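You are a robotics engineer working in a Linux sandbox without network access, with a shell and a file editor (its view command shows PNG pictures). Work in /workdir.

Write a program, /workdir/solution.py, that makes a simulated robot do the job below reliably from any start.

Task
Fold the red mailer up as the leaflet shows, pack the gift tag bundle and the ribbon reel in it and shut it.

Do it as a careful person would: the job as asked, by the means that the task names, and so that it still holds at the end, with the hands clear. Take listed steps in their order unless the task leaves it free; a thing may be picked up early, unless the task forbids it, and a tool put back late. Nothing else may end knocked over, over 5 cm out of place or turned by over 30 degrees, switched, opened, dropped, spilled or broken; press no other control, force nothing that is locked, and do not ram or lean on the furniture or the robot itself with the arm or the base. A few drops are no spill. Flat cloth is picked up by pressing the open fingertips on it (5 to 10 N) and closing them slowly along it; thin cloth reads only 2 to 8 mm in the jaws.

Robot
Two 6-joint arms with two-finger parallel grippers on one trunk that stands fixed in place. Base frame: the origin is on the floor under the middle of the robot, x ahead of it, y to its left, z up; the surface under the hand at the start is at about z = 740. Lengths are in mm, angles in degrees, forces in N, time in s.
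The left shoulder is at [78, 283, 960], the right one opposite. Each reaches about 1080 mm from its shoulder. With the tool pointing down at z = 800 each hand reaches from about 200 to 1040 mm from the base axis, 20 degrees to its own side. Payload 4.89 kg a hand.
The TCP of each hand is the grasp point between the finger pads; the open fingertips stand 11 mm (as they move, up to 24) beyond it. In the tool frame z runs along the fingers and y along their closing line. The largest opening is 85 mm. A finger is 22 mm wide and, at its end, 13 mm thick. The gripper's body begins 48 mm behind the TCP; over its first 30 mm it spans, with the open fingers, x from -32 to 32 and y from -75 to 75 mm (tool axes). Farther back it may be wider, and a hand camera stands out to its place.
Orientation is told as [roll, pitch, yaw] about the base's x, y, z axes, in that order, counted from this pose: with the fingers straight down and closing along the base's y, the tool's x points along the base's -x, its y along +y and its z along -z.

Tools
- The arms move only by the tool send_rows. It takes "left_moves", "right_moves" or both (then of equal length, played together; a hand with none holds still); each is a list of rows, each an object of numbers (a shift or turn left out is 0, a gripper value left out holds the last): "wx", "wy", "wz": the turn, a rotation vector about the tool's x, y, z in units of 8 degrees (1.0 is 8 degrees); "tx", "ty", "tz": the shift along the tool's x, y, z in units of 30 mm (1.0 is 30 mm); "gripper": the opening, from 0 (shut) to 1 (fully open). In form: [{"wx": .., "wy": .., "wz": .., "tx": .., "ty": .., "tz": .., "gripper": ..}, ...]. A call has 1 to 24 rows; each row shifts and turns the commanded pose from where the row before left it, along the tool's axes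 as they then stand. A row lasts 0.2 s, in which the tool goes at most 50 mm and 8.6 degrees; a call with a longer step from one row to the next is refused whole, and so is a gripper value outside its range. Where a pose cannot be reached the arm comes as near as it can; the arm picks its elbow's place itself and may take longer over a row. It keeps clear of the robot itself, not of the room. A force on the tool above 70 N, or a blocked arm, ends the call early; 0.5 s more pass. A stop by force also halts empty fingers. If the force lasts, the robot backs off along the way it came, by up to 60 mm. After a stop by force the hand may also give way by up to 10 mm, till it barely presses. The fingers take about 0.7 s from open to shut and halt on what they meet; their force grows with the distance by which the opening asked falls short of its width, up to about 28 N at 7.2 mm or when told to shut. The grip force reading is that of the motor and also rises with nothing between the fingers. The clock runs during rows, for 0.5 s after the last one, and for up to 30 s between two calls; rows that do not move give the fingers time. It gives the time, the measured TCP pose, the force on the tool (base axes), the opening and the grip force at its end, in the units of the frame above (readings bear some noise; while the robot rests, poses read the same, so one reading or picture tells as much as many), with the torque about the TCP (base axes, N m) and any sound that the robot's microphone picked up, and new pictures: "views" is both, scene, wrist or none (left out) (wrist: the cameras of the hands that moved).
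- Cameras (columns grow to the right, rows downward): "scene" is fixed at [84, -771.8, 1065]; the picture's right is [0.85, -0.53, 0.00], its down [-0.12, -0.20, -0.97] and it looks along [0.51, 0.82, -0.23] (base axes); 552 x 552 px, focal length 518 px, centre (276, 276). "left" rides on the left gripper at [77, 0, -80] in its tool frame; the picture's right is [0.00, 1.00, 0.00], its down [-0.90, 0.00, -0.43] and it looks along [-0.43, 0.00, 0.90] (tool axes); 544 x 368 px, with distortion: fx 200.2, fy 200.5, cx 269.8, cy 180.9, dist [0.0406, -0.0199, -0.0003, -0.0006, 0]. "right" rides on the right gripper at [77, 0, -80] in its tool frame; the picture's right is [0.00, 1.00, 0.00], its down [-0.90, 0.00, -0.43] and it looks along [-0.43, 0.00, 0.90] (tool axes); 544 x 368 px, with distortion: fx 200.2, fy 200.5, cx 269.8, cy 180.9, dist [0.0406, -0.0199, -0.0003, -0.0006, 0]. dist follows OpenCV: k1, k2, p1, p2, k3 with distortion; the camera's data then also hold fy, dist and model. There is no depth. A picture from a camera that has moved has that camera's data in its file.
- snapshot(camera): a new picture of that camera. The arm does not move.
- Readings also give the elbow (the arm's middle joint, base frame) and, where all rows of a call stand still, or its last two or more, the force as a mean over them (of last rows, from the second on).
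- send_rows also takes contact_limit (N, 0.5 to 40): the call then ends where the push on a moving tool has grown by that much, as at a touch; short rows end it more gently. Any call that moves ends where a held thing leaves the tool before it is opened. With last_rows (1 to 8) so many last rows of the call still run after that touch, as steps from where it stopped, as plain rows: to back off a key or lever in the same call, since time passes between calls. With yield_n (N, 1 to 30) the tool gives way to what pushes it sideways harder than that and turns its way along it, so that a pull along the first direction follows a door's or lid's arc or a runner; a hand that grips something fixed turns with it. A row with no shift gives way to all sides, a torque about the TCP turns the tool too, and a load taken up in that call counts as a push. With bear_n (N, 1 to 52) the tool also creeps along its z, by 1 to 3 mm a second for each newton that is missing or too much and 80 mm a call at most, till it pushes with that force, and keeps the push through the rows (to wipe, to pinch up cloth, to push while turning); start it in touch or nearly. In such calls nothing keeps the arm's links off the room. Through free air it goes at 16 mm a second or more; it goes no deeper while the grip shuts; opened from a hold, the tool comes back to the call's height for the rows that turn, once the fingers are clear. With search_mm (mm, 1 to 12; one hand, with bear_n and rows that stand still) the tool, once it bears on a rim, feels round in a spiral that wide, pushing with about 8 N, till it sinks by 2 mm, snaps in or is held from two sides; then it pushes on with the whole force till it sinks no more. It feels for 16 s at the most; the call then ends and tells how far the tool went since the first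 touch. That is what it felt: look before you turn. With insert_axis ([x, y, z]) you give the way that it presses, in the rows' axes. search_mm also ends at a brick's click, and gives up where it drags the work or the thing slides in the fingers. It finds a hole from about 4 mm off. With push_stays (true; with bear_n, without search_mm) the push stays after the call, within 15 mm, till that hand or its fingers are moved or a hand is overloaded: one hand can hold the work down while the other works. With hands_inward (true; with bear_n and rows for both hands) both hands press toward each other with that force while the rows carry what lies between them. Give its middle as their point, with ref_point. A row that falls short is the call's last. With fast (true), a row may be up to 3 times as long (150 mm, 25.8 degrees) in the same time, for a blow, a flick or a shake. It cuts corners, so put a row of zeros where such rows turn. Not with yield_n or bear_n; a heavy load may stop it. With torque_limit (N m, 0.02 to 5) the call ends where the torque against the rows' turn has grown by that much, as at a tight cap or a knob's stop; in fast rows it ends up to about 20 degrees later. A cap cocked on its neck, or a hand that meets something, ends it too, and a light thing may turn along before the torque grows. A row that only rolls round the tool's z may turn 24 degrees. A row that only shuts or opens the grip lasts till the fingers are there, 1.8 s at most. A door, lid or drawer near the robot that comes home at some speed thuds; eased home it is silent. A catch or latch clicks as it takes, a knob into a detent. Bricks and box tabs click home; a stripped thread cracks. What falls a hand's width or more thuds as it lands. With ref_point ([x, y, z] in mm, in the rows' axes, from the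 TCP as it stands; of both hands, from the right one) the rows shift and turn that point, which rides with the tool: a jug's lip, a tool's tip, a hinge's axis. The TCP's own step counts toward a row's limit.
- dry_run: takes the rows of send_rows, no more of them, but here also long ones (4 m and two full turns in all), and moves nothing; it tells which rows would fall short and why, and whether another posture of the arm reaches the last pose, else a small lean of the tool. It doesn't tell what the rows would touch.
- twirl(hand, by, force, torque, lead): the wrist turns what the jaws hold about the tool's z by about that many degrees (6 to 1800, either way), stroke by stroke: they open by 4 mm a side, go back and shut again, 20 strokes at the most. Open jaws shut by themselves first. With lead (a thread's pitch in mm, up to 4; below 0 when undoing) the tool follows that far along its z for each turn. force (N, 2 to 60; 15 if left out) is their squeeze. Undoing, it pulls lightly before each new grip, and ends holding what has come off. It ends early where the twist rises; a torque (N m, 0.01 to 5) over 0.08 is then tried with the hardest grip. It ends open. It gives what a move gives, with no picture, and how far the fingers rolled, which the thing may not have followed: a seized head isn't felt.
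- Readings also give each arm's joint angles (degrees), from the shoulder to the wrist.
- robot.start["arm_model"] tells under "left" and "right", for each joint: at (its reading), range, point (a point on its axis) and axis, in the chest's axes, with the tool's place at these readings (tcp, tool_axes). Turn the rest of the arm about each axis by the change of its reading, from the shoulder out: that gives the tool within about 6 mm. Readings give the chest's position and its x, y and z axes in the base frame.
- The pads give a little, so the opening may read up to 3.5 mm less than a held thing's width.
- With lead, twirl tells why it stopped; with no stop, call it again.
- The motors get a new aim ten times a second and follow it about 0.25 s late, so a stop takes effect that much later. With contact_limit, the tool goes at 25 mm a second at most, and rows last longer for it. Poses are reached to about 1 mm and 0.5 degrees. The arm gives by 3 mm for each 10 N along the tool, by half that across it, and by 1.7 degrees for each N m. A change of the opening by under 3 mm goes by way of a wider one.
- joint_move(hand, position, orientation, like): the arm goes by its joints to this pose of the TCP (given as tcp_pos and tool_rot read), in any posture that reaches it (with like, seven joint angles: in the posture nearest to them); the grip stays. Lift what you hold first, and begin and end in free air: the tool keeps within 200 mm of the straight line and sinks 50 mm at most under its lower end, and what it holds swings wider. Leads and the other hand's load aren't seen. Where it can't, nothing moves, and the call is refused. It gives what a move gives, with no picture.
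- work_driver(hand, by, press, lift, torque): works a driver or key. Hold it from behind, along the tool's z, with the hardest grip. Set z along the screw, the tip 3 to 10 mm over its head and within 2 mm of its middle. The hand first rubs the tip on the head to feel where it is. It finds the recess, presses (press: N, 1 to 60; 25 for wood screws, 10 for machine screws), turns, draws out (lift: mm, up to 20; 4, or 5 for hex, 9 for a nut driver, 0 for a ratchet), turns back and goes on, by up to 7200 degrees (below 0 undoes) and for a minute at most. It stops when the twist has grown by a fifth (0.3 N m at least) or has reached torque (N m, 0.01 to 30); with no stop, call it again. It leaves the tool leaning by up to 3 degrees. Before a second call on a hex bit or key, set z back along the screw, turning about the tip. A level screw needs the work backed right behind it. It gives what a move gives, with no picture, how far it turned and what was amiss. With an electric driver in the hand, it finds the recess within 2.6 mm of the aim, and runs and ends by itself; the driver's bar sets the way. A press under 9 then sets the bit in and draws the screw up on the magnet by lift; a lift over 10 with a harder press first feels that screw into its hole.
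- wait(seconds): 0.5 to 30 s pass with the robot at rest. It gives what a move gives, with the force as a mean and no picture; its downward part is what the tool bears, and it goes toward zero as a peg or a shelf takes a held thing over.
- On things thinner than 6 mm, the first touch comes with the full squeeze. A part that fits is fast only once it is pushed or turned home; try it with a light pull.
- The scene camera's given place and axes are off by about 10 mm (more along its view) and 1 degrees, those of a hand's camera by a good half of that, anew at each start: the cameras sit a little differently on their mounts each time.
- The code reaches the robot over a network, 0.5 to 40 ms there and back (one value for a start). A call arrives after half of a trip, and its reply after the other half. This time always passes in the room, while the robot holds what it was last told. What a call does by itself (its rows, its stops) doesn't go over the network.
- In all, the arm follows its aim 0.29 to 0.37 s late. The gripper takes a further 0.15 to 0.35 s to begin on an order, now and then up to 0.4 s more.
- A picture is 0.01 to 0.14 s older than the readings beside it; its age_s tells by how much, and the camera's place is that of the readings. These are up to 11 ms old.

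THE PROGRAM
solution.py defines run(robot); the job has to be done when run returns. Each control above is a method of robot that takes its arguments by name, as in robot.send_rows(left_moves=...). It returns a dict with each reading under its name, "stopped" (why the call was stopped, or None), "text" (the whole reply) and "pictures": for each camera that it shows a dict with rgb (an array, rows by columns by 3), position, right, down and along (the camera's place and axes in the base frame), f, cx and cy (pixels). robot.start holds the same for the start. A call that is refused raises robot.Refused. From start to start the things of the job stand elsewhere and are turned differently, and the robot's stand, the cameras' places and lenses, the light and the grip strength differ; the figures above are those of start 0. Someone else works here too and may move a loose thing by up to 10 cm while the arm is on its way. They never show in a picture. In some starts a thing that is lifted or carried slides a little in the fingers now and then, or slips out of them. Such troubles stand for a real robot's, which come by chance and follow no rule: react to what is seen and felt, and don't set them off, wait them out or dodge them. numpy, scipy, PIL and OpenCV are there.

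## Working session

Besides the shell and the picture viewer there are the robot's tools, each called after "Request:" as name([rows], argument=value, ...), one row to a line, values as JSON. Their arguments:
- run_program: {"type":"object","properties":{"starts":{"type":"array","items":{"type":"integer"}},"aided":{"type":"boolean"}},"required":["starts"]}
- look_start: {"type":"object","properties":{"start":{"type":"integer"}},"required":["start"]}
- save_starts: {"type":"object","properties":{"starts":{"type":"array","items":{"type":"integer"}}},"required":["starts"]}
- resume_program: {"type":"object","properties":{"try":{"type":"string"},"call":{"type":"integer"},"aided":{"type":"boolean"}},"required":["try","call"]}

Start 0 reads:
time: 0.0
left_tcp_pos: [560.6, 351.4, 982.5]
left_tool_rot: [0.0, 0.0, 0.0]
left_force: [0.0, -0.3, -0.1]
left_ft_torque: [-0.01, 0.02, -0.03]
left_opening: 85.2
left_grasp_force: 0.1
left_joint angles: [-7.6, 3.9, 0.0, 110.1, 114.0, 90.0, -7.6]
left_elbow: [91.9, 413.7, 1384.5]
right_tcp_pos: [558.7, -46.1, 1057.3]
right_tool_rot: [0.0, 0.0, 0.0]
right_force: [0.1, 0.3, 0.5]
right_ft_torque: [0.01, -0.03, -0.04]
right_opening: 85.2
right_grasp_force: 0.0
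right_joint angles: [24.5, 16.8, 0.0, 83.2, 100.0, 90.0, 24.4]
right_elbow: [168.7, -364.8, 1367.5]
chest position: [0.0, -0.0, 960.1]
chest axes: [[1.0, 0.0, 0.0], [0.0, 1.0, 0.0], [0.0, 0.0, 1.0]]
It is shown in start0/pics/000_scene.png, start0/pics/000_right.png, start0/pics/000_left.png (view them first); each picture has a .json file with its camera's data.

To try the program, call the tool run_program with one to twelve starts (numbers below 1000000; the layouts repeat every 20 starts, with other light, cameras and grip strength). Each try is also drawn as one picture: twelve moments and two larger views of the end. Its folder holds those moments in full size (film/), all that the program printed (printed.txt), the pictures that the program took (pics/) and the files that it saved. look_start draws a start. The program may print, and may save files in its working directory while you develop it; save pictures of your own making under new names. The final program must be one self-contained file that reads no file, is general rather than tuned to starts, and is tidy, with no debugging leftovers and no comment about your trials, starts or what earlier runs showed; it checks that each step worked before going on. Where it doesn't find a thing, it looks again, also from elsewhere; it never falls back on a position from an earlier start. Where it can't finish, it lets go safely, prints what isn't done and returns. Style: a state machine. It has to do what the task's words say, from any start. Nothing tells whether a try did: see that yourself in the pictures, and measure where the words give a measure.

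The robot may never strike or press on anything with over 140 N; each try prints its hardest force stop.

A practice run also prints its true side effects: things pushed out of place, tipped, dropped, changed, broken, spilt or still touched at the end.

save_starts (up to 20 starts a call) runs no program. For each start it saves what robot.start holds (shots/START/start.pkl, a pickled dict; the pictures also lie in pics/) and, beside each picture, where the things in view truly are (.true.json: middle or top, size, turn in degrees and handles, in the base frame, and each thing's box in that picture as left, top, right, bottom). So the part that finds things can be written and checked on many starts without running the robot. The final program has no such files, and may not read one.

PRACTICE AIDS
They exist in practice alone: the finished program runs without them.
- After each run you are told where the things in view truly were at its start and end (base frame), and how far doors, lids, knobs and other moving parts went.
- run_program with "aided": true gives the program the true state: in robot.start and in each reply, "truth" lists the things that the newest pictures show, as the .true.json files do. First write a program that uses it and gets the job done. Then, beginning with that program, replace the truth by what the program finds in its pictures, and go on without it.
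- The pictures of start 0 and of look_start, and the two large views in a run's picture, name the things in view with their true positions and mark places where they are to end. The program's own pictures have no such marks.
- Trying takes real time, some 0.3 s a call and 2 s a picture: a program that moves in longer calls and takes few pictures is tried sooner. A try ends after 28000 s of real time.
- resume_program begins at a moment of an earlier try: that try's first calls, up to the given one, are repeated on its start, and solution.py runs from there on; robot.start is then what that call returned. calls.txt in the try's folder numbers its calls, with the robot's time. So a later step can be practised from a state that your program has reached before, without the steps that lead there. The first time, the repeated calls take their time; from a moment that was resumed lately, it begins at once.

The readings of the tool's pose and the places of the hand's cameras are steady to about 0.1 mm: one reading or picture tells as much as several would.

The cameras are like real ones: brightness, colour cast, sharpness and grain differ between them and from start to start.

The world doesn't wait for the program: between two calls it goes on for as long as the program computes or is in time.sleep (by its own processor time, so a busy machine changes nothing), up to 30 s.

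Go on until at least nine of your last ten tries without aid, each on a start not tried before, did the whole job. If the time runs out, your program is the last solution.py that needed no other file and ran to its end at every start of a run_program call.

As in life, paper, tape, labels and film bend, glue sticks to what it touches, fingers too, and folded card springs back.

```bash
cd /workdir; ls -laR . | head -50; cat start0/pics/*.json; nproc; free -g; python3 -c "import sys, cv2, numpy, scipy; print(sys.version, cv2.__version__, numpy.__version__, scipy.__version__)"; pip list 2>/dev/null
```

```text
.:
total 16
drwxr-xr-x  4 agent agent 4096 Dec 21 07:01 .
drwxr-xr-x 22 root  root  4096 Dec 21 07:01 ..
drwxr-xr-x  2 agent agent 4096 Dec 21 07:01 pics
drwxr-xr-x  3 agent agent 4096 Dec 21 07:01 start0

./pics:
total 8
drwxr-xr-x 2 agent agent 4096 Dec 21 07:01 .
drwxr-xr-x 4 agent agent 4096 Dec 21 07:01 ..

./start0:
total 12
drwxr-xr-x 3 agent agent 4096 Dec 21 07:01 .
drwxr-xr-x 4 agent agent 4096 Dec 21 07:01 ..
drwxr-xr-x 2 agent agent 4096 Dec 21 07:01 pics

./start0/pics:
total 928
drwxr-xr-x 2 agent agent   4096 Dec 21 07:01 .
drwxr-xr-x 3 agent agent   4096 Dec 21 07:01 ..
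-rw-r--r-- 1 agent agent    274 Jan  1  1970 000_left.json
-rw-r--r-- 1 agent agent 255759 Jan  1  1970 000_left.png
-rw-r--r-- 1 agent agent    275 Jan  1  1970 000_right.json
-rw-r--r-- 1 agent agent 271666 Jan  1  1970 000_right.png
-rw-r--r-- 1 agent agent    194 Jan  1  1970 000_scene.json
-rw-r--r-- 1 agent agent 394455 Jan  1  1970 000_scene.png
{"position": [483.5, 351.7, 1063.1], "right": [0.0001, 1.0, -0.0012], "down": [0.9025, 0.0004, 0.4307], "along": [0.4307, -0.0011, -0.9025], "f": 200.2, "cx": 269.8, "cy": 180.9, "fy": 200.5, "dist": [0.0406, -0.0199, -0.0003, -0.0006, 0], "model": "radial", "age_s": 0.036}{"position": [482.3, -47.1, 1136.8], "right": [-0.0003, 1.0, -0.0013], "down": [0.9022, 0.0008, 0.4313], "along": [0.4313, -0.0011, -0.9022], "f": 200.2, "cx": 269.8, "cy": 180.9, "fy": 200.5, "dist": [0.0406, -0.0199, -0.0003, -0.0006, 0], "model": "radial", "age_s": 0.035}{"position": [84.0, -771.8, 1065.0], "right": [0.8483, -0.5295, 0.0], "down": [-0.124, -0.1987, -0.9722], "along": [0.5148, 0.8247, -0.2342], "f": 517.6, "cx": 276.0, "cy": 276.0, "age_s": 0.04}2
               total        used        free      shared  buff/cache   available
Mem:               3           0           3           0           0           3
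Swap:              0           0           0
3.13.15 (main, Aug  5 2026, 12:25:43) [GCC 15.3.0] 4.12.0 2.3.5 1.16.1
```

View /workdir/start0/pics/000_scene.png

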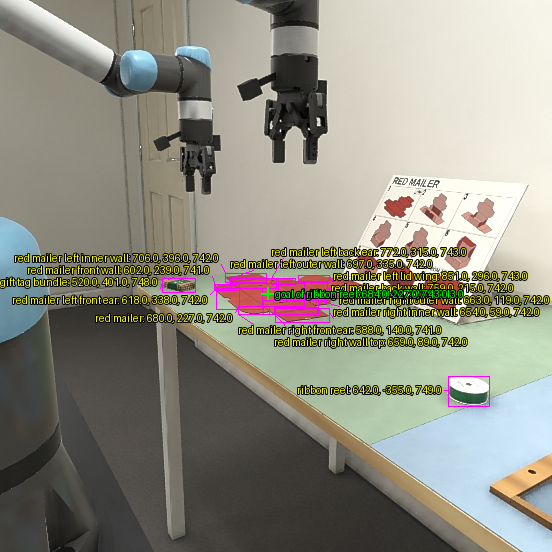

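View /workdir/start0/pics/000_right.png

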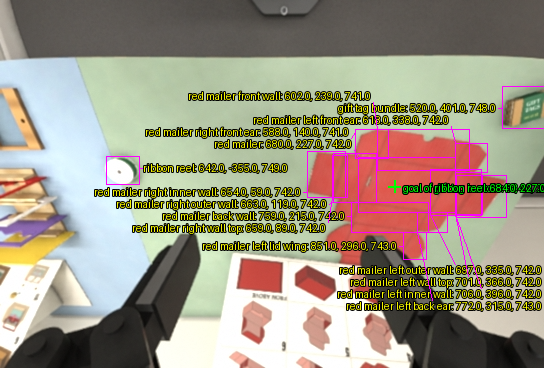

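View /workdir/start0/pics/000_left.png

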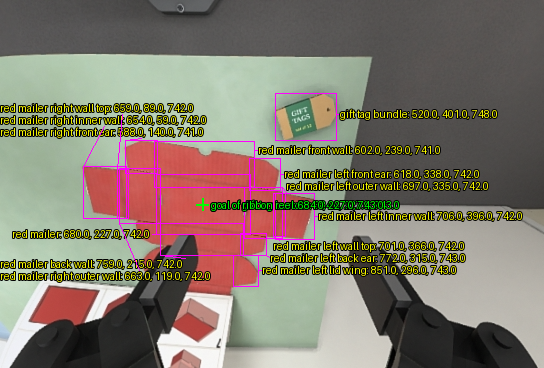

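Request:
save_starts(starts=[0,1,2,3,4,5,6,7,8,9,10,11,12,13,14,15,16,17,18,19])

```text
shots/0: start.pkl, pics/000_scene.true.json, pics/000_right.true.json, pics/000_left.true.json
shots/1: start.pkl, pics/000_scene.true.json, pics/000_right.true.json, pics/000_left.true.json
shots/2: start.pkl, pics/000_scene.true.json, pics/000_right.true.json, pics/000_left.true.json
shots/3: start.pkl, pics/000_scene.true.json, pics/000_right.true.json, pics/000_left.true.json
shots/4: start.pkl, pics/000_scene.true.json, pics/000_right.true.json, pics/000_left.true.json
shots/5: start.pkl, pics/000_scene.true.json, pics/000_right.true.json, pics/000_left.true.json
shots/6: start.pkl, pics/000_scene.true.json, pics/000_right.true.json, pics/000_left.true.json
shots/7: start.pkl, pics/000_scene.true.json, pics/000_right.true.json, pics/000_left.true.json
shots/8: start.pkl, pics/000_scene.true.json, pics/000_right.true.json, pics/000_left.true.json
shots/9: start.pkl, pics/000_scene.true.json, pics/000_right.true.json, pics/000_left.true.json
shots/10: start.pkl, pics/000_scene.true.json, pics/000_right.true.json, pics/000_left.true.json
shots/11: start.pkl, pics/000_scene.true.json, pics/000_right.true.json, pics/000_left.true.json
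shots/12: start.pkl, pics/000_scene.true.json, pics/000_right.true.json, pics/000_left.true.json
shots/13: start.pkl, pics/000_scene.true.json, pics/000_right.true.json, pics/000_left.true.json
shots/14: start.pkl, pics/000_scene.true.json, pics/000_right.true.json, pics/000_left.true.json
shots/15: start.pkl, pics/000_scene.true.json, pics/000_right.true.json, pics/000_left.true.json
shots/16: start.pkl, pics/000_scene.true.json, pics/000_right.true.json, pics/000_left.true.json
shots/17: start.pkl, pics/000_scene.true.json, pics/000_right.true.json, pics/000_left.true.json
shots/18: start.pkl, pics/000_scene.true.json, pics/000_right.true.json, pics/000_left.true.json
shots/19: start.pkl, pics/000_scene.true.json, pics/000_right.true.json, pics/000_left.true.json
```

```bash
cd /workdir; ls -la shots/0 shots/0/pics; cat shots/0/pics/000_scene.true.json; echo; cat shots/0/pics/000_left.true.json; python3 -c "
import pickle
d=pickle.load(open('shots/0/start.pkl','rb'))
for k,v in d.items():
    if k!='pictures': print(k, v)
print({k:{a:(b if a!='rgb' else b.shape) for a,b in v.items()} for k,v in d['pictures'].items()})
"
```

```text
shots/0:
total 2084
drwxr-xr-x  3 agent agent    4096 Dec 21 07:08 .
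drwxr-xr-x 22 agent agent    4096 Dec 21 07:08 ..
drwxr-xr-x  2 agent agent    4096 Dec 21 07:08 pics
-rw-r--r--  1 agent agent 2120072 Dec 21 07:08 start.pkl

shots/0/pics:
total 896
drwxr-xr-x 2 agent agent   4096 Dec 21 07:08 .
drwxr-xr-x 3 agent agent   4096 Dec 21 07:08 ..
-rw-r--r-- 1 agent agent    274 Jan  1  1970 000_left.json
-rw-r--r-- 1 agent agent 237191 Jan  1  1970 000_left.png
-rw-r--r-- 1 agent agent   3440 Jan  1  1970 000_left.true.json
-rw-r--r-- 1 agent agent    275 Jan  1  1970 000_right.json
-rw-r--r-- 1 agent agent 250594 Jan  1  1970 000_right.png
-rw-r--r-- 1 agent agent   3470 Jan  1  1970 000_right.true.json
-rw-r--r-- 1 agent agent    194 Jan  1  1970 000_scene.json
-rw-r--r-- 1 agent agent 390758 Jan  1  1970 000_scene.png
-rw-r--r-- 1 agent agent   3442 Jan  1  1970 000_scene.true.json
{"time_s": 0.0, "things": [{"name": "red mailer", "centre": [680.0, 227.0, 742.0], "size": [161.0, 102.0, 2.0], "yaw": -99.0, "tilt": 0, "foot_top_z": [740.0, 743.0], "box": [239, 283, 304, 306]}, {"name": "gift tag bundle", "centre": [520.0, 401.0, 748.0], "size": [80.0, 44.0, 16.0], "yaw": 109.0, "tilt": 0, "foot_top_z": [740.0, 756.0], "box": [162, 278, 195, 292]}, {"name": "red mailer inside", "top": [684.0, 227.0, 743.0], "size": [122.0, 76.0], "yaw": -99.0}, {"name": "ribbon reel", "centre": [642.0, -355.0, 749.0], "size": [52.0, 52.0, 18.0], "yaw": 62.0, "tilt": 0, "foot_top_z": [740.0, 758.0], "box": [448, 376, 489, 406]}, {"name": "red mailer left front ear", "centre": [618.0, 338.0, 742.0], "handles": [[625.0, 354.0, 742.0]], "moves": "turns", "axis": [0.99, -0.15, 0.01], "pivot": [613.0, 317.0, 741.0], "now": -0.0, "shut_open": [90.0, 0.0], "box": [214, 284, 237, 290]}, {"name": "red mailer front wall", "centre": [602.0, 239.0, 741.0], "moves": "turns",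 "axis": [0.15, 0.99, 0.0], "pivot": [630.0, 235.0, 742.0], "now": 0.0, "shut_open": [90.0, 0.0], "box": [216, 288, 262, 309]}, {"name": "red mailer left outer wall", "centre": [697.0, 335.0, 742.0], "moves": "turns", "axis": [0.99, -0.15, 0.01], "pivot": [692.0, 307.0, 742.0], "now": -0.0, "shut_open": [90.0, 0.0], "box": [230, 278, 276, 288]}, {"name": "red mailer left wall top", "centre": [701.0, 366.0, 742.0], "moves": "turns", "axis": [0.99, -0.15, 0.01], "pivot": [701.0, 363.0, 742.0], "now": -0.0, "shut_open": [90.0, 0.0]}, {"name": "red mailer left inner wall", "centre": [706.0, 396.0, 742.0], "handles": [[709.0, 416.0, 742.0]], "moves": "turns", "axis": [0.99, -0.15, 0.01], "pivot": [702.0, 368.0, 742.0], "now": -0.0, "shut_open": [90.0, 0.0], "box": [225, 273, 266, 282]}, {"name": "red mailer left back ear", "centre": [772.0, 315.0, 743.0], "handles": [[771.0, 332.0, 743.0]], "moves": "turns", "axis": [0.99, -0.15, 0.01], "pivot": [771.0, 293.0, 743.0], "now": 0.0, "shut_open": [90.0, 0.0], "box": [271, 278, 295, 284]}, {"name": "red mailer right front ear", "centre": [588.0, 140.0, 741.0], "handles": [[589.0, 122.0, 741.0]], "moves": "turns", "axis": [-0.99, 0.15, -0.01], "pivot": [589.0, 162.0, 741.0], "now": 0.1, "shut_open": [90.0, 0.0], "box": [238, 306, 269, 314]}, {"name": "red mailer back wall", "centre": [759.0, 215.0, 742.0], "moves": "turns", "axis": [-0.15, -0.99, 0.0], "pivot": [730.0, 220.0, 742.0], "now": 0.1, "shut_open": [90.0, 0.0], "box": [278, 281, 327, 300]}, {"name": "red mailer right inner wall", "centre": [654.0, 59.0, 742.0], "handles": [[651.0, 39.0, 741.0]], "moves": "turns", "axis": [-0.99, 0.15, -0.01], "pivot": [658.0, 86.0, 742.0], "now": -0.0, "shut_open": [90.0, 0.0], "box": [275, 308, 329, 322]}, {"name": "red mailer right outer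 wall", "centre": [663.0, 119.0, 742.0], "moves": "turns", "axis": [-0.99, 0.15, -0.01], "pivot": [668.0, 147.0, 742.0], "now": -0.0, "shut_open": [90.0, 0.0], "box": [263, 300, 318, 314]}, {"name": "red mailer right wall top", "centre": [659.0, 89.0, 742.0], "moves": "turns", "axis": [-0.99, 0.15, -0.01], "pivot": [659.0, 91.0, 742.0], "now": -0.0, "shut_open": [90.0, 0.0], "box": [274, 307, 317, 314]}, {"name": "red mailer left lid wing", "centre": [851.0, 296.0, 743.0], "handles": [[865.0, 314.0, 743.0]], "moves": "turns", "axis": [0.99, -0.15, 0.01], "pivot": [846.0, 275.0, 743.0], "now": -0.0, "shut_open": [90.0, 0.0], "box": [298, 275, 329, 282]}]}
{"time_s": 0.0, "things": [{"name": "red mailer", "centre": [680.0, 227.0, 742.0], "size": [161.0, 102.0, 2.0], "yaw": -99.0, "tilt": 0, "foot_top_z": [740.0, 743.0], "box": [156, 174, 250, 234]}, {"name": "gift tag bundle", "centre": [520.0, 401.0, 748.0], "size": [80.0, 44.0, 16.0], "yaw": 109.0, "tilt": 0, "foot_top_z": [740.0, 756.0], "box": [275, 93, 336, 140]}, {"name": "red mailer inside", "top": [684.0, 227.0, 743.0], "size": [122.0, 76.0], "yaw": -99.0}, {"name": "ribbon reel", "centre": [642.0, -355.0, 749.0], "size": [52.0, 52.0, 18.0], "yaw": 62.0, "tilt": 0, "foot_top_z": [740.0, 758.0]}, {"name": "red mailer left front ear", "centre": [618.0, 338.0, 742.0], "handles": [[625.0, 354.0, 742.0]], "moves": "turns", "axis": [0.99, -0.15, 0.01], "pivot": [613.0, 317.0, 741.0], "now": -0.0, "shut_open": [90.0, 0.0], "box": [249, 158, 280, 190]}, {"name": "red mailer front wall", "centre": [602.0, 239.0, 741.0], "moves": "turns", "axis": [0.15, 0.99, 0.0], "pivot": [630.0, 235.0, 742.0], "now": 0.0, "shut_open": [90.0, 0.0], "box": [154, 141, 254, 187]}, {"name": "red mailer left outer wall", "centre": [697.0, 335.0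, 742.0], "moves": "turns", "axis": [0.99, -0.15, 0.01], "pivot": [692.0, 307.0, 742.0], "now": -0.0, "shut_open": [90.0, 0.0], "box": [244, 187, 282, 238]}, {"name": "red mailer left wall top", "centre": [701.0, 366.0, 742.0], "moves": "turns", "axis": [0.99, -0.15, 0.01], "pivot": [701.0, 363.0, 742.0], "now": -0.0, "shut_open": [90.0, 0.0], "box": [273, 193, 285, 236]}, {"name": "red mailer left inner wall", "centre": [706.0, 396.0, 742.0], "handles": [[709.0, 416.0, 742.0]], "moves": "turns", "axis": [0.99, -0.15, 0.01], "pivot": [702.0, 368.0, 742.0], "now": -0.0, "shut_open": [90.0, 0.0], "box": [275, 193, 314, 239]}, {"name": "red mailer left back ear", "centre": [772.0, 315.0, 743.0], "handles": [[771.0, 332.0, 743.0]], "moves": "turns", "axis": [0.99, -0.15, 0.01], "pivot": [771.0, 293.0, 743.0], "now": 0.0, "shut_open": [90.0, 0.0], "box": [240, 233, 266, 255]}, {"name": "red mailer right front ear", "centre": [588.0, 140.0, 741.0], "handles": [[589.0, 122.0, 741.0]], "moves": "turns", "axis": [-0.99, 0.15, -0.01], "pivot": [589.0, 162.0, 741.0], "now": 0.1, "shut_open": [90.0, 0.0], "box": [125, 140, 157, 173]}, {"name": "red mailer back wall", "centre": [759.0, 215.0, 742.0], "moves": "turns", "axis": [-0.15, -0.99, 0.0], "pivot": [730.0, 220.0, 742.0], "now": 0.1, "shut_open": [90.0, 0.0], "box": [160, 223, 243, 255]}, {"name": "red mailer right inner wall", "centre": [654.0, 59.0, 742.0], "handles": [[651.0, 39.0, 741.0]], "moves": "turns", "axis": [-0.99, 0.15, -0.01], "pivot": [658.0, 86.0, 742.0], "now": -0.0, "shut_open": [90.0, 0.0], "box": [83, 166, 126, 218]}, {"name": "red mailer right outer wall", "centre": [663.0, 119.0, 742.0], "moves": "turns", "axis": [-0.99, 0.15, -0.01], "pivot": [668.0, 147.0, 742.0], "now": -0.0, "shut_open": [90.0, 0.0], "box":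 [119, 168, 160, 223]}, {"name": "red mailer right wall top", "centre": [659.0, 89.0, 742.0], "moves": "turns", "axis": [-0.99, 0.15, -0.01], "pivot": [659.0, 91.0, 742.0], "now": -0.0, "shut_open": [90.0, 0.0], "box": [117, 169, 128, 218]}, {"name": "red mailer left lid wing", "centre": [851.0, 296.0, 743.0], "handles": [[865.0, 314.0, 743.0]], "moves": "turns", "axis": [0.99, -0.15, 0.01], "pivot": [846.0, 275.0, 743.0], "now": -0.0, "shut_open": [90.0, 0.0], "box": [233, 255, 258, 286]}]}stopped None
text time: 0.0
left_tcp_pos: [560.6, 351.4, 982.5]
left_tool_rot: [0.0, 0.0, 0.0]
left_force: [0.0, -0.3, -0.1]
left_ft_torque: [-0.01, 0.02, -0.03]
left_opening: 85.2
left_grasp_force: 0.1
left_joint angles: [-7.6, 3.9, 0.0, 110.1, 114.0, 90.0, -7.6]
left_elbow: [91.9, 413.7, 1384.5]
right_tcp_pos: [558.7, -46.1, 1057.3]
right_tool_rot: [0.0, 0.0, 0.0]
right_force: [0.1, 0.3, 0.5]
right_ft_torque: [0.01, -0.03, -0.04]
right_opening: 85.2
right_grasp_force: 0.0
right_joint angles: [24.5, 16.8, 0.0, 83.2, 100.0, 90.0, 24.4]
right_elbow: [168.7, -364.8, 1367.5]
chest position: [0.0, -0.0, 960.1]
chest axes: [[1.0, 0.0, 0.0], [0.0, 1.0, 0.0], [0.0, 0.0, 1.0]]
time 0.0
left_tcp_pos [560.6, 351.4, 982.5]
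left_tool_rot [0.0, 0.0, 0.0]
left_force [0.0, -0.3, -0.1]
left_ft_torque [-0.01, 0.02, -0.03]
left_opening 85.2
left_grasp_force 0.1
left_joint angles [-7.6, 3.9, 0.0, 110.1, 114.0, 90.0, -7.6]
left_elbow [91.9, 413.7, 1384.5]
right_tcp_pos [558.7, -46.1, 1057.3]
right_tool_rot [0.0, 0.0, 0.0]
right_force [0.1, 0.3, 0.5]
right_ft_torque [0.01, -0.03, -0.04]
right_opening 85.2
right_grasp_force 0.0
right_joint angles [24.5, 16.8, 0.0, 83.2, 100.0, 90.0, 24.4]
right_elbow [168.7, -364.8, 1367.5]
chest position [0.0, -0.0, 960.1]
chest axes [[1.0, 0.0, 0.0], [0.0, 1.0, 0.0], [0.0, 0.0, 1.0]]
arm_model {'left': {'at': [-7.58, 3.91, 0.0, 110.09, 114.0, 90.0, -7.58], 'range': [[-170.0, 170.0], [-95.0, 112.0], [0.0, 0.0], [2.0, 164.0], [-66.0, 273.0], [-170.0, 170.0], [-175.0, 175.0]], 'point': [[60.0, 420.0, 0.0], [78.2, 283.2, 0.0], [78.2, 283.2, 0.0], [89.7, 416.9, 424.0], [444.6, 464.1, 264.5], [461.4, 338.2, 264.5], [560.5, 351.4, 164.5]], 'axis': [[0.0, 0.0, -1.0], [-0.1319, 0.9913, 0.0], [0.0, 0.0, 0.0], [-0.1319, 0.9913, 0.0], [0.1319, -0.9913, 0.0], [0.9913, 0.1319, -0.0001], [0.0, 0.0001, 1.0]], 'slides': [False, False, False, False, False, False, False], 'tcp': [560.5, 351.4, 22.5], 'tool_axes': [[-1.0, 0.0, 0.0], [0.0, 1.0, -0.0001], [0.0, -0.0001, -1.0]]}, 'right': {'at': [24.45, 16.75, 0.0, 83.17, 99.96, 90.01, 24.44], 'range': [[-170.0, 170.0], [-95.0, 112.0], [0.0, 0.0], [2.0, 164.0], [-66.0, 273.0], [-170.0, 170.0], [-175.0, 175.0]], 'point': [[60.0, -420.0, 0.0], [2.9, -294.4, 0.0], [2.9, -294.4, 0.0], [168.6, -362.9, 407.0], [520.1, -203.1, 339.4], [467.5, -87.5, 339.4], [558.6, -46.0, 239.5]], 'axis': [[0.0, 0.0, 1.0], [-0.414, 0.9103, 0.0], [0.0, 0.0, 0.0], [-0.414, 0.9103, 0.0], [0.414, -0.9103, 0.0], [-0.9103, -0.414, -0.0007], [0.0007, 0.0002, -1.0]], 'slides':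 [False, False, False, False, False, False, False], 'tcp': [558.7, -46.0, 97.5], 'tool_axes': [[-1.0, -0.0002, -0.0007], [-0.0002, 1.0, 0.0002], [0.0007, 0.0002, -1.0]]}}
{'scene': {'position': array([  84. , -771.8, 1065. ]), 'right': array([ 0.8483, -0.5295,  0.    ]), 'down': array([-0.124 , -0.1987, -0.9722]), 'along': array([ 0.5148,  0.8247, -0.2342]), 'f': 517.6, 'cx': 276.0, 'cy': 276.0, 'age_s': 0.04, 'rgb': (552, 552, 3)}, 'right': {'position': array([ 482.3,  -47.1, 1136.8]), 'right': array([-3.0e-04,  1.0e+00, -1.3e-03]), 'down': array([9.022e-01, 8.000e-04, 4.313e-01]), 'along': array([ 0.4313, -0.0011, -0.9022]), 'f': 200.2, 'cx': 269.8, 'cy': 180.9, 'fy': 200.5, 'dist': array([ 0.0406, -0.0199, -0.0003, -0.0006,  0.    ]), 'model': 'radial', 'age_s': 0.035, 'rgb': (368, 544, 3)}, 'left': {'position': array([ 483.5,  351.7, 1063.1]), 'right': array([ 1.0e-04,  1.0e+00, -1.2e-03]), 'down': array([9.025e-01, 4.000e-04, 4.307e-01]), 'along': array([ 0.4307, -0.0011, -0.9025]), 'f': 200.2, 'cx': 269.8, 'cy': 180.9, 'fy': 200.5, 'dist': array([ 0.0406, -0.0199, -0.0003, -0.0006,  0.    ]), 'model': 'radial', 'age_s': 0.036, 'rgb': (368, 544, 3)}}
```

```bash
cd /workdir; mkdir -p my; cat > my/list_truth.py <<'E'
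import json,pickle
for s in range(20):
    th={}
    for c in ['scene','left','right']:
        for t in json.load(open(f'shots/{s}/pics/000_{c}.true.json'))['things']:
            th.setdefault(t['name'],t)
    d=pickle.load(open(f'shots/{s}/start.pkl','rb'))
    print(s,'L',d['left_tcp_pos'],d['left_tool_rot'],'R',d['right_tcp_pos'],d['right_tool_rot'],d['chest position'])
    for n,t in th.items():
        if 'pivot' in t: continue
        print('   ',n,t.get('centre',t.get('top')),t.get('size'),t.get('yaw'))
    print('   ',[n.split('mailer ')[-1] for n,t in th.items() if 'pivot' in t])
E
python3 my/list_truth.py
python3 - <<'E'
from PIL import Image
for k in range(2):
    W=Image.new('RGB',(552*4,552*3))
    for i in range(10):
        s=k*10+i
        W.paste(Image.open(f'/workdir/shots/{s}/pics/000_scene.png'),(552*(i%4),552*(i//4)))
    W.save(f'/workdir/my/scenes{k}.png')
E
```

```text
0 L [560.6, 351.4, 982.5] [0.0, 0.0, 0.0] R [558.7, -46.1, 1057.3] [0.0, 0.0, 0.0] [0.0, -0.0, 960.1]
    red mailer [680.0, 227.0, 742.0] [161.0, 102.0, 2.0] -99.0
    gift tag bundle [520.0, 401.0, 748.0] [80.0, 44.0, 16.0] 109.0
    red mailer inside [684.0, 227.0, 743.0] [122.0, 76.0] -99.0
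    ribbon reel [642.0, -355.0, 749.0] [52.0, 52.0, 18.0] 62.0
    ['left front ear', 'front wall', 'left outer wall', 'left wall top', 'left inner wall', 'left back ear', 'right front ear', 'back wall', 'right inner wall', 'right outer wall', 'right wall top', 'left lid wing']
1 L [618.4, 162.2, 1046.0] [0.0, 0.0, 0.0] R [673.3, -358.4, 994.7] [0.0, 0.0, 0.0] [-0.1, 0.0, 960.0]
    red mailer [554.0, -49.0, 741.0] [161.0, 102.0, 2.0] -155.0
    gift tag bundle [646.0, 222.0, 748.0] [80.0, 44.0, 16.0] -140.0
    red mailer inside [556.0, -52.0, 742.0] [122.0, 76.0] -155.0
    ribbon reel [445.0, -247.0, 749.0] [52.0, 52.0, 18.0] -36.0
    backing card [704.0, -640.0, 796.0] [140.0, 3.0, 100.0] -90.0
    mountain card [656.0, -640.0, 796.0] [140.0, 3.0, 100.0] -90.0
    snow card [608.0, -640.0, 796.0] [140.0, 3.0, 100.0] -90.0
    ['tuck flap', 'lid', 'right lid wing', 'left front ear', 'left lid wing', 'left wall top', 'left inner wall', 'left outer wall', 'front wall']
2 L [581.0, 142.0, 1076.1] [0.0, 0.0, 0.0] R [593.4, -444.8, 1042.9] [0.0, 0.0, 0.0] [0.0, -0.0, 960.0]
    red mailer [540.0, -125.0, 741.0] [161.0, 102.0, 2.0] -148.0
    gift tag bundle [591.0, 203.0, 748.0] [80.0, 44.0, 16.0] 147.0
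    red mailer inside [542.0, -129.0, 742.0] [122.0, 76.0] -148.0
    ribbon reel [465.0, -333.0, 749.0] [52.0, 52.0, 18.0] 82.0
    village card [610.0, -690.0, 796.0] [140.0, 3.0, 100.0] -90.0
    snow card [658.0, -690.0, 796.0] [140.0, 3.0, 100.0] -90.0
    mountain card [706.0, -690.0, 796.0] [140.0, 3.0, 100.0] -90.0
    backing card [754.0, -690.0, 796.0] [140.0, 3.0, 100.0] -90.0
    card holder [682.0, -690.0, 754.0] [90.0, 180.0, 28.0] -90.0
    ['tuck flap', 'right lid wing', 'lid', 'left front ear', 'right back ear', 'left inner wall', 'back wall']
3 L [560.9, 232.5, 1060.5] [0.0, 0.0, 0.0] R [687.5, -420.5, 1070.6] [0.0, 0.0, 0.0] [0.1, -0.1, 960.0]
    red mailer [682.0, -59.0, 741.0] [161.0, 102.0, 2.0] -132.0
    gift tag bundle [642.0, 183.0, 748.0] [80.0, 44.0, 16.0] -122.0
    red mailer inside [685.0, -61.0, 742.0] [122.0, 76.0] -132.0
    ribbon reel [649.0, -303.0, 749.0] [52.0, 52.0, 18.0] -177.0
    snow card [708.0, -690.0, 796.0] [140.0, 3.0, 100.0] -90.0
    village card [660.0, -690.0, 796.0] [140.0, 3.0, 100.0] -90.0
    mountain card [756.0, -690.0, 796.0] [140.0, 3.0, 100.0] -90.0
    backing card [804.0, -690.0, 796.0] [140.0, 3.0, 100.0] -90.0
    card holder [732.0, -690.0, 754.0] [90.0, 180.0, 28.0] -90.0
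    ['right lid wing', 'left front ear', 'front wall', 'right back ear', 'right inner wall', 'tuck flap', 'left wall top']
4 L [699.8, 296.9, 1044.0] [0.0, 0.0, 0.0] R [538.4, -155.9, 1062.4] [0.0, 0.0, 0.0] [-0.1, 0.1, 960.1]
    red mailer [585.0, 80.0, 741.0] [161.0, 102.0, 2.0] -175.0
    gift tag bundle [512.0, 331.0, 748.0] [80.0, 44.0, 16.0] 113.0
    red mailer inside [585.0, 76.0, 742.0] [122.0, 76.0] -175.0
    ribbon reel [665.0, -334.0, 749.0] [52.0, 52.0, 18.0] -73.0
    ['tuck flap', 'left front ear', 'right lid wing', 'lid', 'front wall', 'right back ear', 'back wall', 'left wall top', 'left lid wing', 'left outer wall', 'left inner wall', 'left back ear']
5 L [549.2, 112.6, 1044.3] [0.0, 0.0, 0.0] R [629.6, -467.0, 1079.3] [0.0, 0.0, 0.0] [-0.0, 0.1, 959.9]
    red mailer [514.0, -97.0, 741.0] [161.0, 102.0, 2.0] -88.0
    gift tag bundle [454.0, 215.0, 748.0] [80.0, 44.0, 16.0] -24.0
    red mailer inside [518.0, -97.0, 742.0] [122.0, 76.0] -88.0
    ribbon reel [391.0, -356.0, 749.0] [52.0, 52.0, 18.0] 78.0
    backing card [654.0, -690.0, 796.0] [140.0, 3.0, 100.0] -90.0
    mountain card [606.0, -690.0, 796.0] [140.0, 3.0, 100.0] -90.0
    snow card [558.0, -690.0, 796.0] [140.0, 3.0, 100.0] -90.0
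    ['left inner wall', 'left wall top', 'left outer wall', 'left back ear', 'left lid wing', 'left front ear', 'back wall', 'lid', 'front wall']
6 L [631.8, 329.0, 999.6] [0.0, 0.0, 0.0] R [555.3, -77.1, 1051.4] [0.0, 0.0, 0.0] [-0.0, 0.0, 959.9]
    red mailer [631.0, 94.0, 741.0] [161.0, 102.0, 2.0] 0.0
    gift tag bundle [537.0, 461.0, 748.0] [80.0, 44.0, 16.0] -159.0
    red mailer inside [631.0, 98.0, 742.0] [122.0, 76.0] 0.0
    ribbon reel [756.0, -186.0, 749.0] [52.0, 52.0, 18.0] -9.0
    ['tuck flap', 'lid', 'right lid wing', 'left lid wing', 'back wall', 'right back ear', 'left back ear', 'left front ear', 'front wall', 'left outer wall', 'left wall top', 'right outer wall']
7 L [609.9, 271.7, 1037.8] [0.0, 0.0, 0.0] R [519.4, -210.7, 1052.0] [0.0, 0.0, 0.0] [0.0, 0.1, 959.9]
    red mailer [718.0, 35.0, 741.0] [161.0, 102.0, 2.0] -174.0
    gift tag bundle [708.0, 229.0, 748.0] [80.0, 44.0, 16.0] -11.0
    red mailer inside [718.0, 31.0, 742.0] [122.0, 76.0] -174.0
    ribbon reel [673.0, -324.0, 749.0] [52.0, 52.0, 18.0] -169.0
    ['right front ear', 'right lid wing', 'front wall', 'right back ear', 'tuck flap', 'right inner wall', 'left front ear', 'right outer wall', 'lid', 'right wall top', 'back wall', 'left outer wall']
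8 L [531.8, 177.1, 1071.9] [0.0, 0.0, 0.0] R [664.0, -379.8, 1071.6] [-0.1, 0.0, 0.1] [0.0, 0.0, 960.2]
    red mailer [459.0, -51.0, 741.0] [161.0, 102.0, 2.0] -72.0
    gift tag bundle [399.0, 186.0, 748.0] [80.0, 44.0, 16.0] -179.0
    red mailer inside [463.0, -49.0, 742.0] [122.0, 76.0] -72.0
    ribbon reel [448.0, -265.0, 749.0] [52.0, 52.0, 18.0] 156.0
    backing card [654.0, -690.0, 796.0] [140.0, 3.0, 100.0] -90.0
    ['left lid wing', 'left back ear', 'left inner wall', 'left wall top', 'left outer wall', 'lid', 'back wall', 'tuck flap', 'right inner wall', 'left front ear', 'right wall top']
9 L [620.5, 314.0, 1060.6] [0.0, 0.0, 0.0] R [594.4, -285.6, 1076.7] [0.0, 0.0, 0.0] [-0.1, 0.0, 959.8]
    red mailer [620.0, 6.0, 741.0] [161.0, 102.0, 2.0] -116.0
    gift tag bundle [777.0, 259.0, 748.0] [80.0, 44.0, 16.0] -160.0
    red mailer inside [623.0, 4.0, 742.0] [122.0, 76.0] -116.0
    ribbon reel [649.0, -264.0, 749.0] [52.0, 52.0, 18.0] -115.0
    village card [660.0, -590.0, 796.0] [140.0, 3.0, 100.0] -90.0
    ['left inner wall', 'right inner wall', 'left front ear', 'left wall top', 'right wall top', 'right back ear', 'right lid wing', 'left outer wall', 'right outer wall', 'right front ear', 'left back ear']
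10 L [543.9, 135.2, 1025.3] [0.0, 0.0, 0.0] R [537.6, -314.5, 1047.5] [0.0, 0.0, 0.0] [0.1, -0.1, 959.7]
    red mailer [511.0, -78.0, 741.0] [161.0, 102.0, 2.0] -152.0
    gift tag bundle [577.0, 169.0, 748.0] [80.0, 44.0, 16.0] -123.0
    red mailer inside [513.0, -82.0, 742.0] [122.0, 76.0] -152.0
    ribbon reel [383.0, -291.0, 749.0] [52.0, 52.0, 18.0] 25.0
    ['left front ear', 'right lid wing', 'tuck flap', 'lid', 'front wall', 'left wall top', 'left outer wall', 'left inner wall', 'right back ear', 'back wall', 'left lid wing', 'right outer wall']
11 L [557.6, 56.0, 1051.3] [0.0, 0.0, 0.0] R [605.6, -517.4, 1045.5] [0.0, 0.0, 0.0] [0.0, -0.0, 959.9]
    red mailer [485.0, -163.0, 741.0] [161.0, 102.0, 2.0] -96.0
    gift tag bundle [565.0, 97.0, 748.0] [80.0, 44.0, 16.0] -63.0
    red mailer inside [489.0, -164.0, 742.0] [122.0, 76.0] -96.0
    ribbon reel [396.0, -442.0, 749.0] [52.0, 52.0, 18.0] 45.0
    backing card [654.0, -740.0, 796.0] [140.0, 3.0, 100.0] -90.0
    mountain card [606.0, -740.0, 796.0] [140.0, 3.0, 100.0] -90.0
    snow card [558.0, -740.0, 796.0] [140.0, 3.0, 100.0] -90.0
    village card [510.0, -740.0, 796.0] [140.0, 3.0, 100.0] -90.0
    card holder [582.0, -740.0, 754.0] [90.0, 180.0, 28.0] -90.0
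    ['left inner wall', 'left wall top', 'left outer wall', 'left back ear', 'left lid wing', 'left front ear', 'right inner wall']
12 L [564.8, 263.5, 1001.8] [0.0, 0.0, 0.0] R [538.0, -157.5, 1061.1] [0.0, 0.0, 0.0] [-0.0, -0.1, 960.1]
    red mailer [420.0, 60.0, 741.0] [161.0, 102.0, 2.0] -35.0
    gift tag bundle [369.0, 268.0, 748.0] [80.0, 44.0, 16.0] 59.0
    red mailer inside [423.0, 63.0, 742.0] [122.0, 76.0] -35.0
    ribbon reel [432.0, -340.0, 749.0] [52.0, 52.0, 18.0] -25.0
    ['tuck flap', 'lid', 'right lid wing', 'left lid wing', 'back wall', 'right back ear', 'left back ear', 'right inner wall', 'right front ear', 'right wall top', 'right outer wall', 'left outer wall']
13 L [555.9, 70.8, 1032.0] [0.0, 0.0, 0.0] R [574.5, -423.3, 1004.3] [0.1, 0.0, 0.1] [-0.1, -0.2, 959.9]
    red mailer [589.0, -81.0, 741.0] [161.0, 102.0, 2.0] -153.0
    gift tag bundle [493.0, 80.0, 748.0] [80.0, 44.0, 16.0] -149.0
    red mailer inside [591.0, -85.0, 742.0] [122.0, 76.0] -153.0
    ribbon reel [558.0, -414.0, 749.0] [52.0, 52.0, 18.0] 150.0
    village card [610.0, -690.0, 796.0] [140.0, 3.0, 100.0] -90.0
    snow card [658.0, -690.0, 796.0] [140.0, 3.0, 100.0] -90.0
    ['front wall', 'left front ear', 'right lid wing', 'tuck flap', 'right front ear', 'left outer wall', 'lid', 'left wall top', 'right back ear', 'left inner wall']
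14 L [518.5, 213.0, 1012.4] [0.0, 0.0, 0.0] R [657.7, -340.7, 1066.5] [0.0, 0.0, 0.0] [-0.1, -0.0, 959.9]
    red mailer [536.0, 14.0, 741.0] [161.0, 102.0, 2.0] -55.0
    gift tag bundle [715.0, 290.0, 748.0] [80.0, 44.0, 16.0] 138.0
    red mailer inside [540.0, 17.0, 742.0] [122.0, 76.0] -55.0
    ribbon reel [641.0, -270.0, 749.0] [52.0, 52.0, 18.0] -10.0
    ['left back ear', 'left lid wing', 'left inner wall', 'left wall top', 'left outer wall', 'back wall', 'lid', 'left front ear', 'tuck flap', 'front wall', 'right lid wing', 'right back ear']
15 L [640.8, 264.8, 1073.1] [0.0, 0.0, 0.0] R [675.9, -246.4, 1011.8] [0.0, 0.0, 0.0] [-0.1, -0.1, 960.1]
    red mailer [592.0, 114.0, 741.0] [161.0, 102.0, 2.0] -73.0
    gift tag bundle [399.0, 152.0, 748.0] [80.0, 44.0, 16.0] 99.0
    red mailer inside [595.0, 115.0, 742.0] [122.0, 76.0] -73.0
    ribbon reel [552.0, -259.0, 749.0] [52.0, 52.0, 18.0] -157.0
    mailer leaflet [862.0, -136.0, 873.0] [420.0, 193.0, 265.0] -102.0
    ['left back ear', 'right inner wall', 'left lid wing', 'left wall top', 'left outer wall', 'left inner wall', 'right wall top', 'back wall', 'lid', 'left front ear', 'right outer wall']
16 L [642.8, 73.3, 993.2] [0.0, 0.0, 0.0] R [482.4, -351.4, 1004.4] [0.0, 0.0, 0.0] [-0.1, -0.0, 960.2]
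    red mailer [563.0, -152.0, 741.0] [161.0, 102.0, 2.0] -59.0
    gift tag bundle [638.0, 242.0, 748.0] [80.0, 44.0, 16.0] -118.0
    red mailer inside [567.0, -150.0, 742.0] [122.0, 76.0] -59.0
    ribbon reel [517.0, -448.0, 749.0] [52.0, 52.0, 18.0] -131.0
    ['left lid wing', 'left back ear', 'right front ear', 'lid', 'tuck flap', 'front wall', 'back wall', 'left wall top', 'left inner wall', 'left outer wall', 'right wall top', 'right outer wall']
17 L [592.9, 288.9, 973.7] [0.0, 0.0, 0.1] R [688.5, -293.3, 976.8] [0.0, 0.0, 0.0] [-0.1, 0.0, 959.9]
    red mailer [630.0, -1.0, 741.0] [161.0, 102.0, 2.0] -81.0
    gift tag bundle [768.0, 221.0, 748.0] [80.0, 44.0, 16.0] 45.0
    red mailer inside [634.0, 0.0, 742.0] [122.0, 76.0] -81.0
    ribbon reel [583.0, -248.0, 749.0] [52.0, 52.0, 18.0] 157.0
    ['left inner wall', 'right inner wall', 'left wall top', 'right wall top', 'left outer wall', 'right outer wall', 'left back ear', 'left front ear', 'right back ear', 'right front ear', 'left lid wing', 'right lid wing']
18 L [603.8, 301.6, 1020.1] [0.0, 0.0, 0.0] R [536.4, -162.6, 1045.0] [0.0, 0.0, 0.0] [-0.0, -0.1, 960.1]
    red mailer [515.0, 26.0, 741.0] [161.0, 102.0, 2.0] -136.0
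    gift tag bundle [422.0, 458.0, 748.0] [80.0, 44.0, 16.0] -63.0
    red mailer inside [518.0, 23.0, 742.0] [122.0, 76.0] -136.0
    ribbon reel [567.0, -308.0, 749.0] [52.0, 52.0, 18.0] 93.0
    mailer leaflet [824.0, 229.0, 873.0] [420.0, 193.0, 265.0] -90.0
    ['right lid wing', 'right back ear', 'left inner wall', 'left front ear', 'lid', 'left wall top', 'back wall', 'tuck flap', 'right outer wall', 'right wall top', 'right inner wall']
19 L [611.9, 372.9, 1061.9] [0.0, 0.0, 0.0] R [670.4, -207.3, 1040.2] [0.0, 0.0, 0.0] [-0.2, -0.0, 960.0]
    red mailer [547.0, 45.0, 741.0] [161.0, 102.0, 2.0] 152.0
    gift tag bundle [497.0, 334.0, 748.0] [80.0, 44.0, 16.0] -139.0
    red mailer inside [545.0, 41.0, 742.0] [122.0, 76.0] 152.0
    ribbon reel [624.0, -136.0, 749.0] [52.0, 52.0, 18.0] -169.0
    mailer leaflet [894.0, -2.0, 873.0] [420.0, 193.0, 265.0] -98.0
    ['left lid wing', 'left back ear', 'left inner wall', 'left wall top', 'left outer wall', 'lid', 'tuck flap', 'back wall', 'right front ear', 'left front ear', 'front wall']
```

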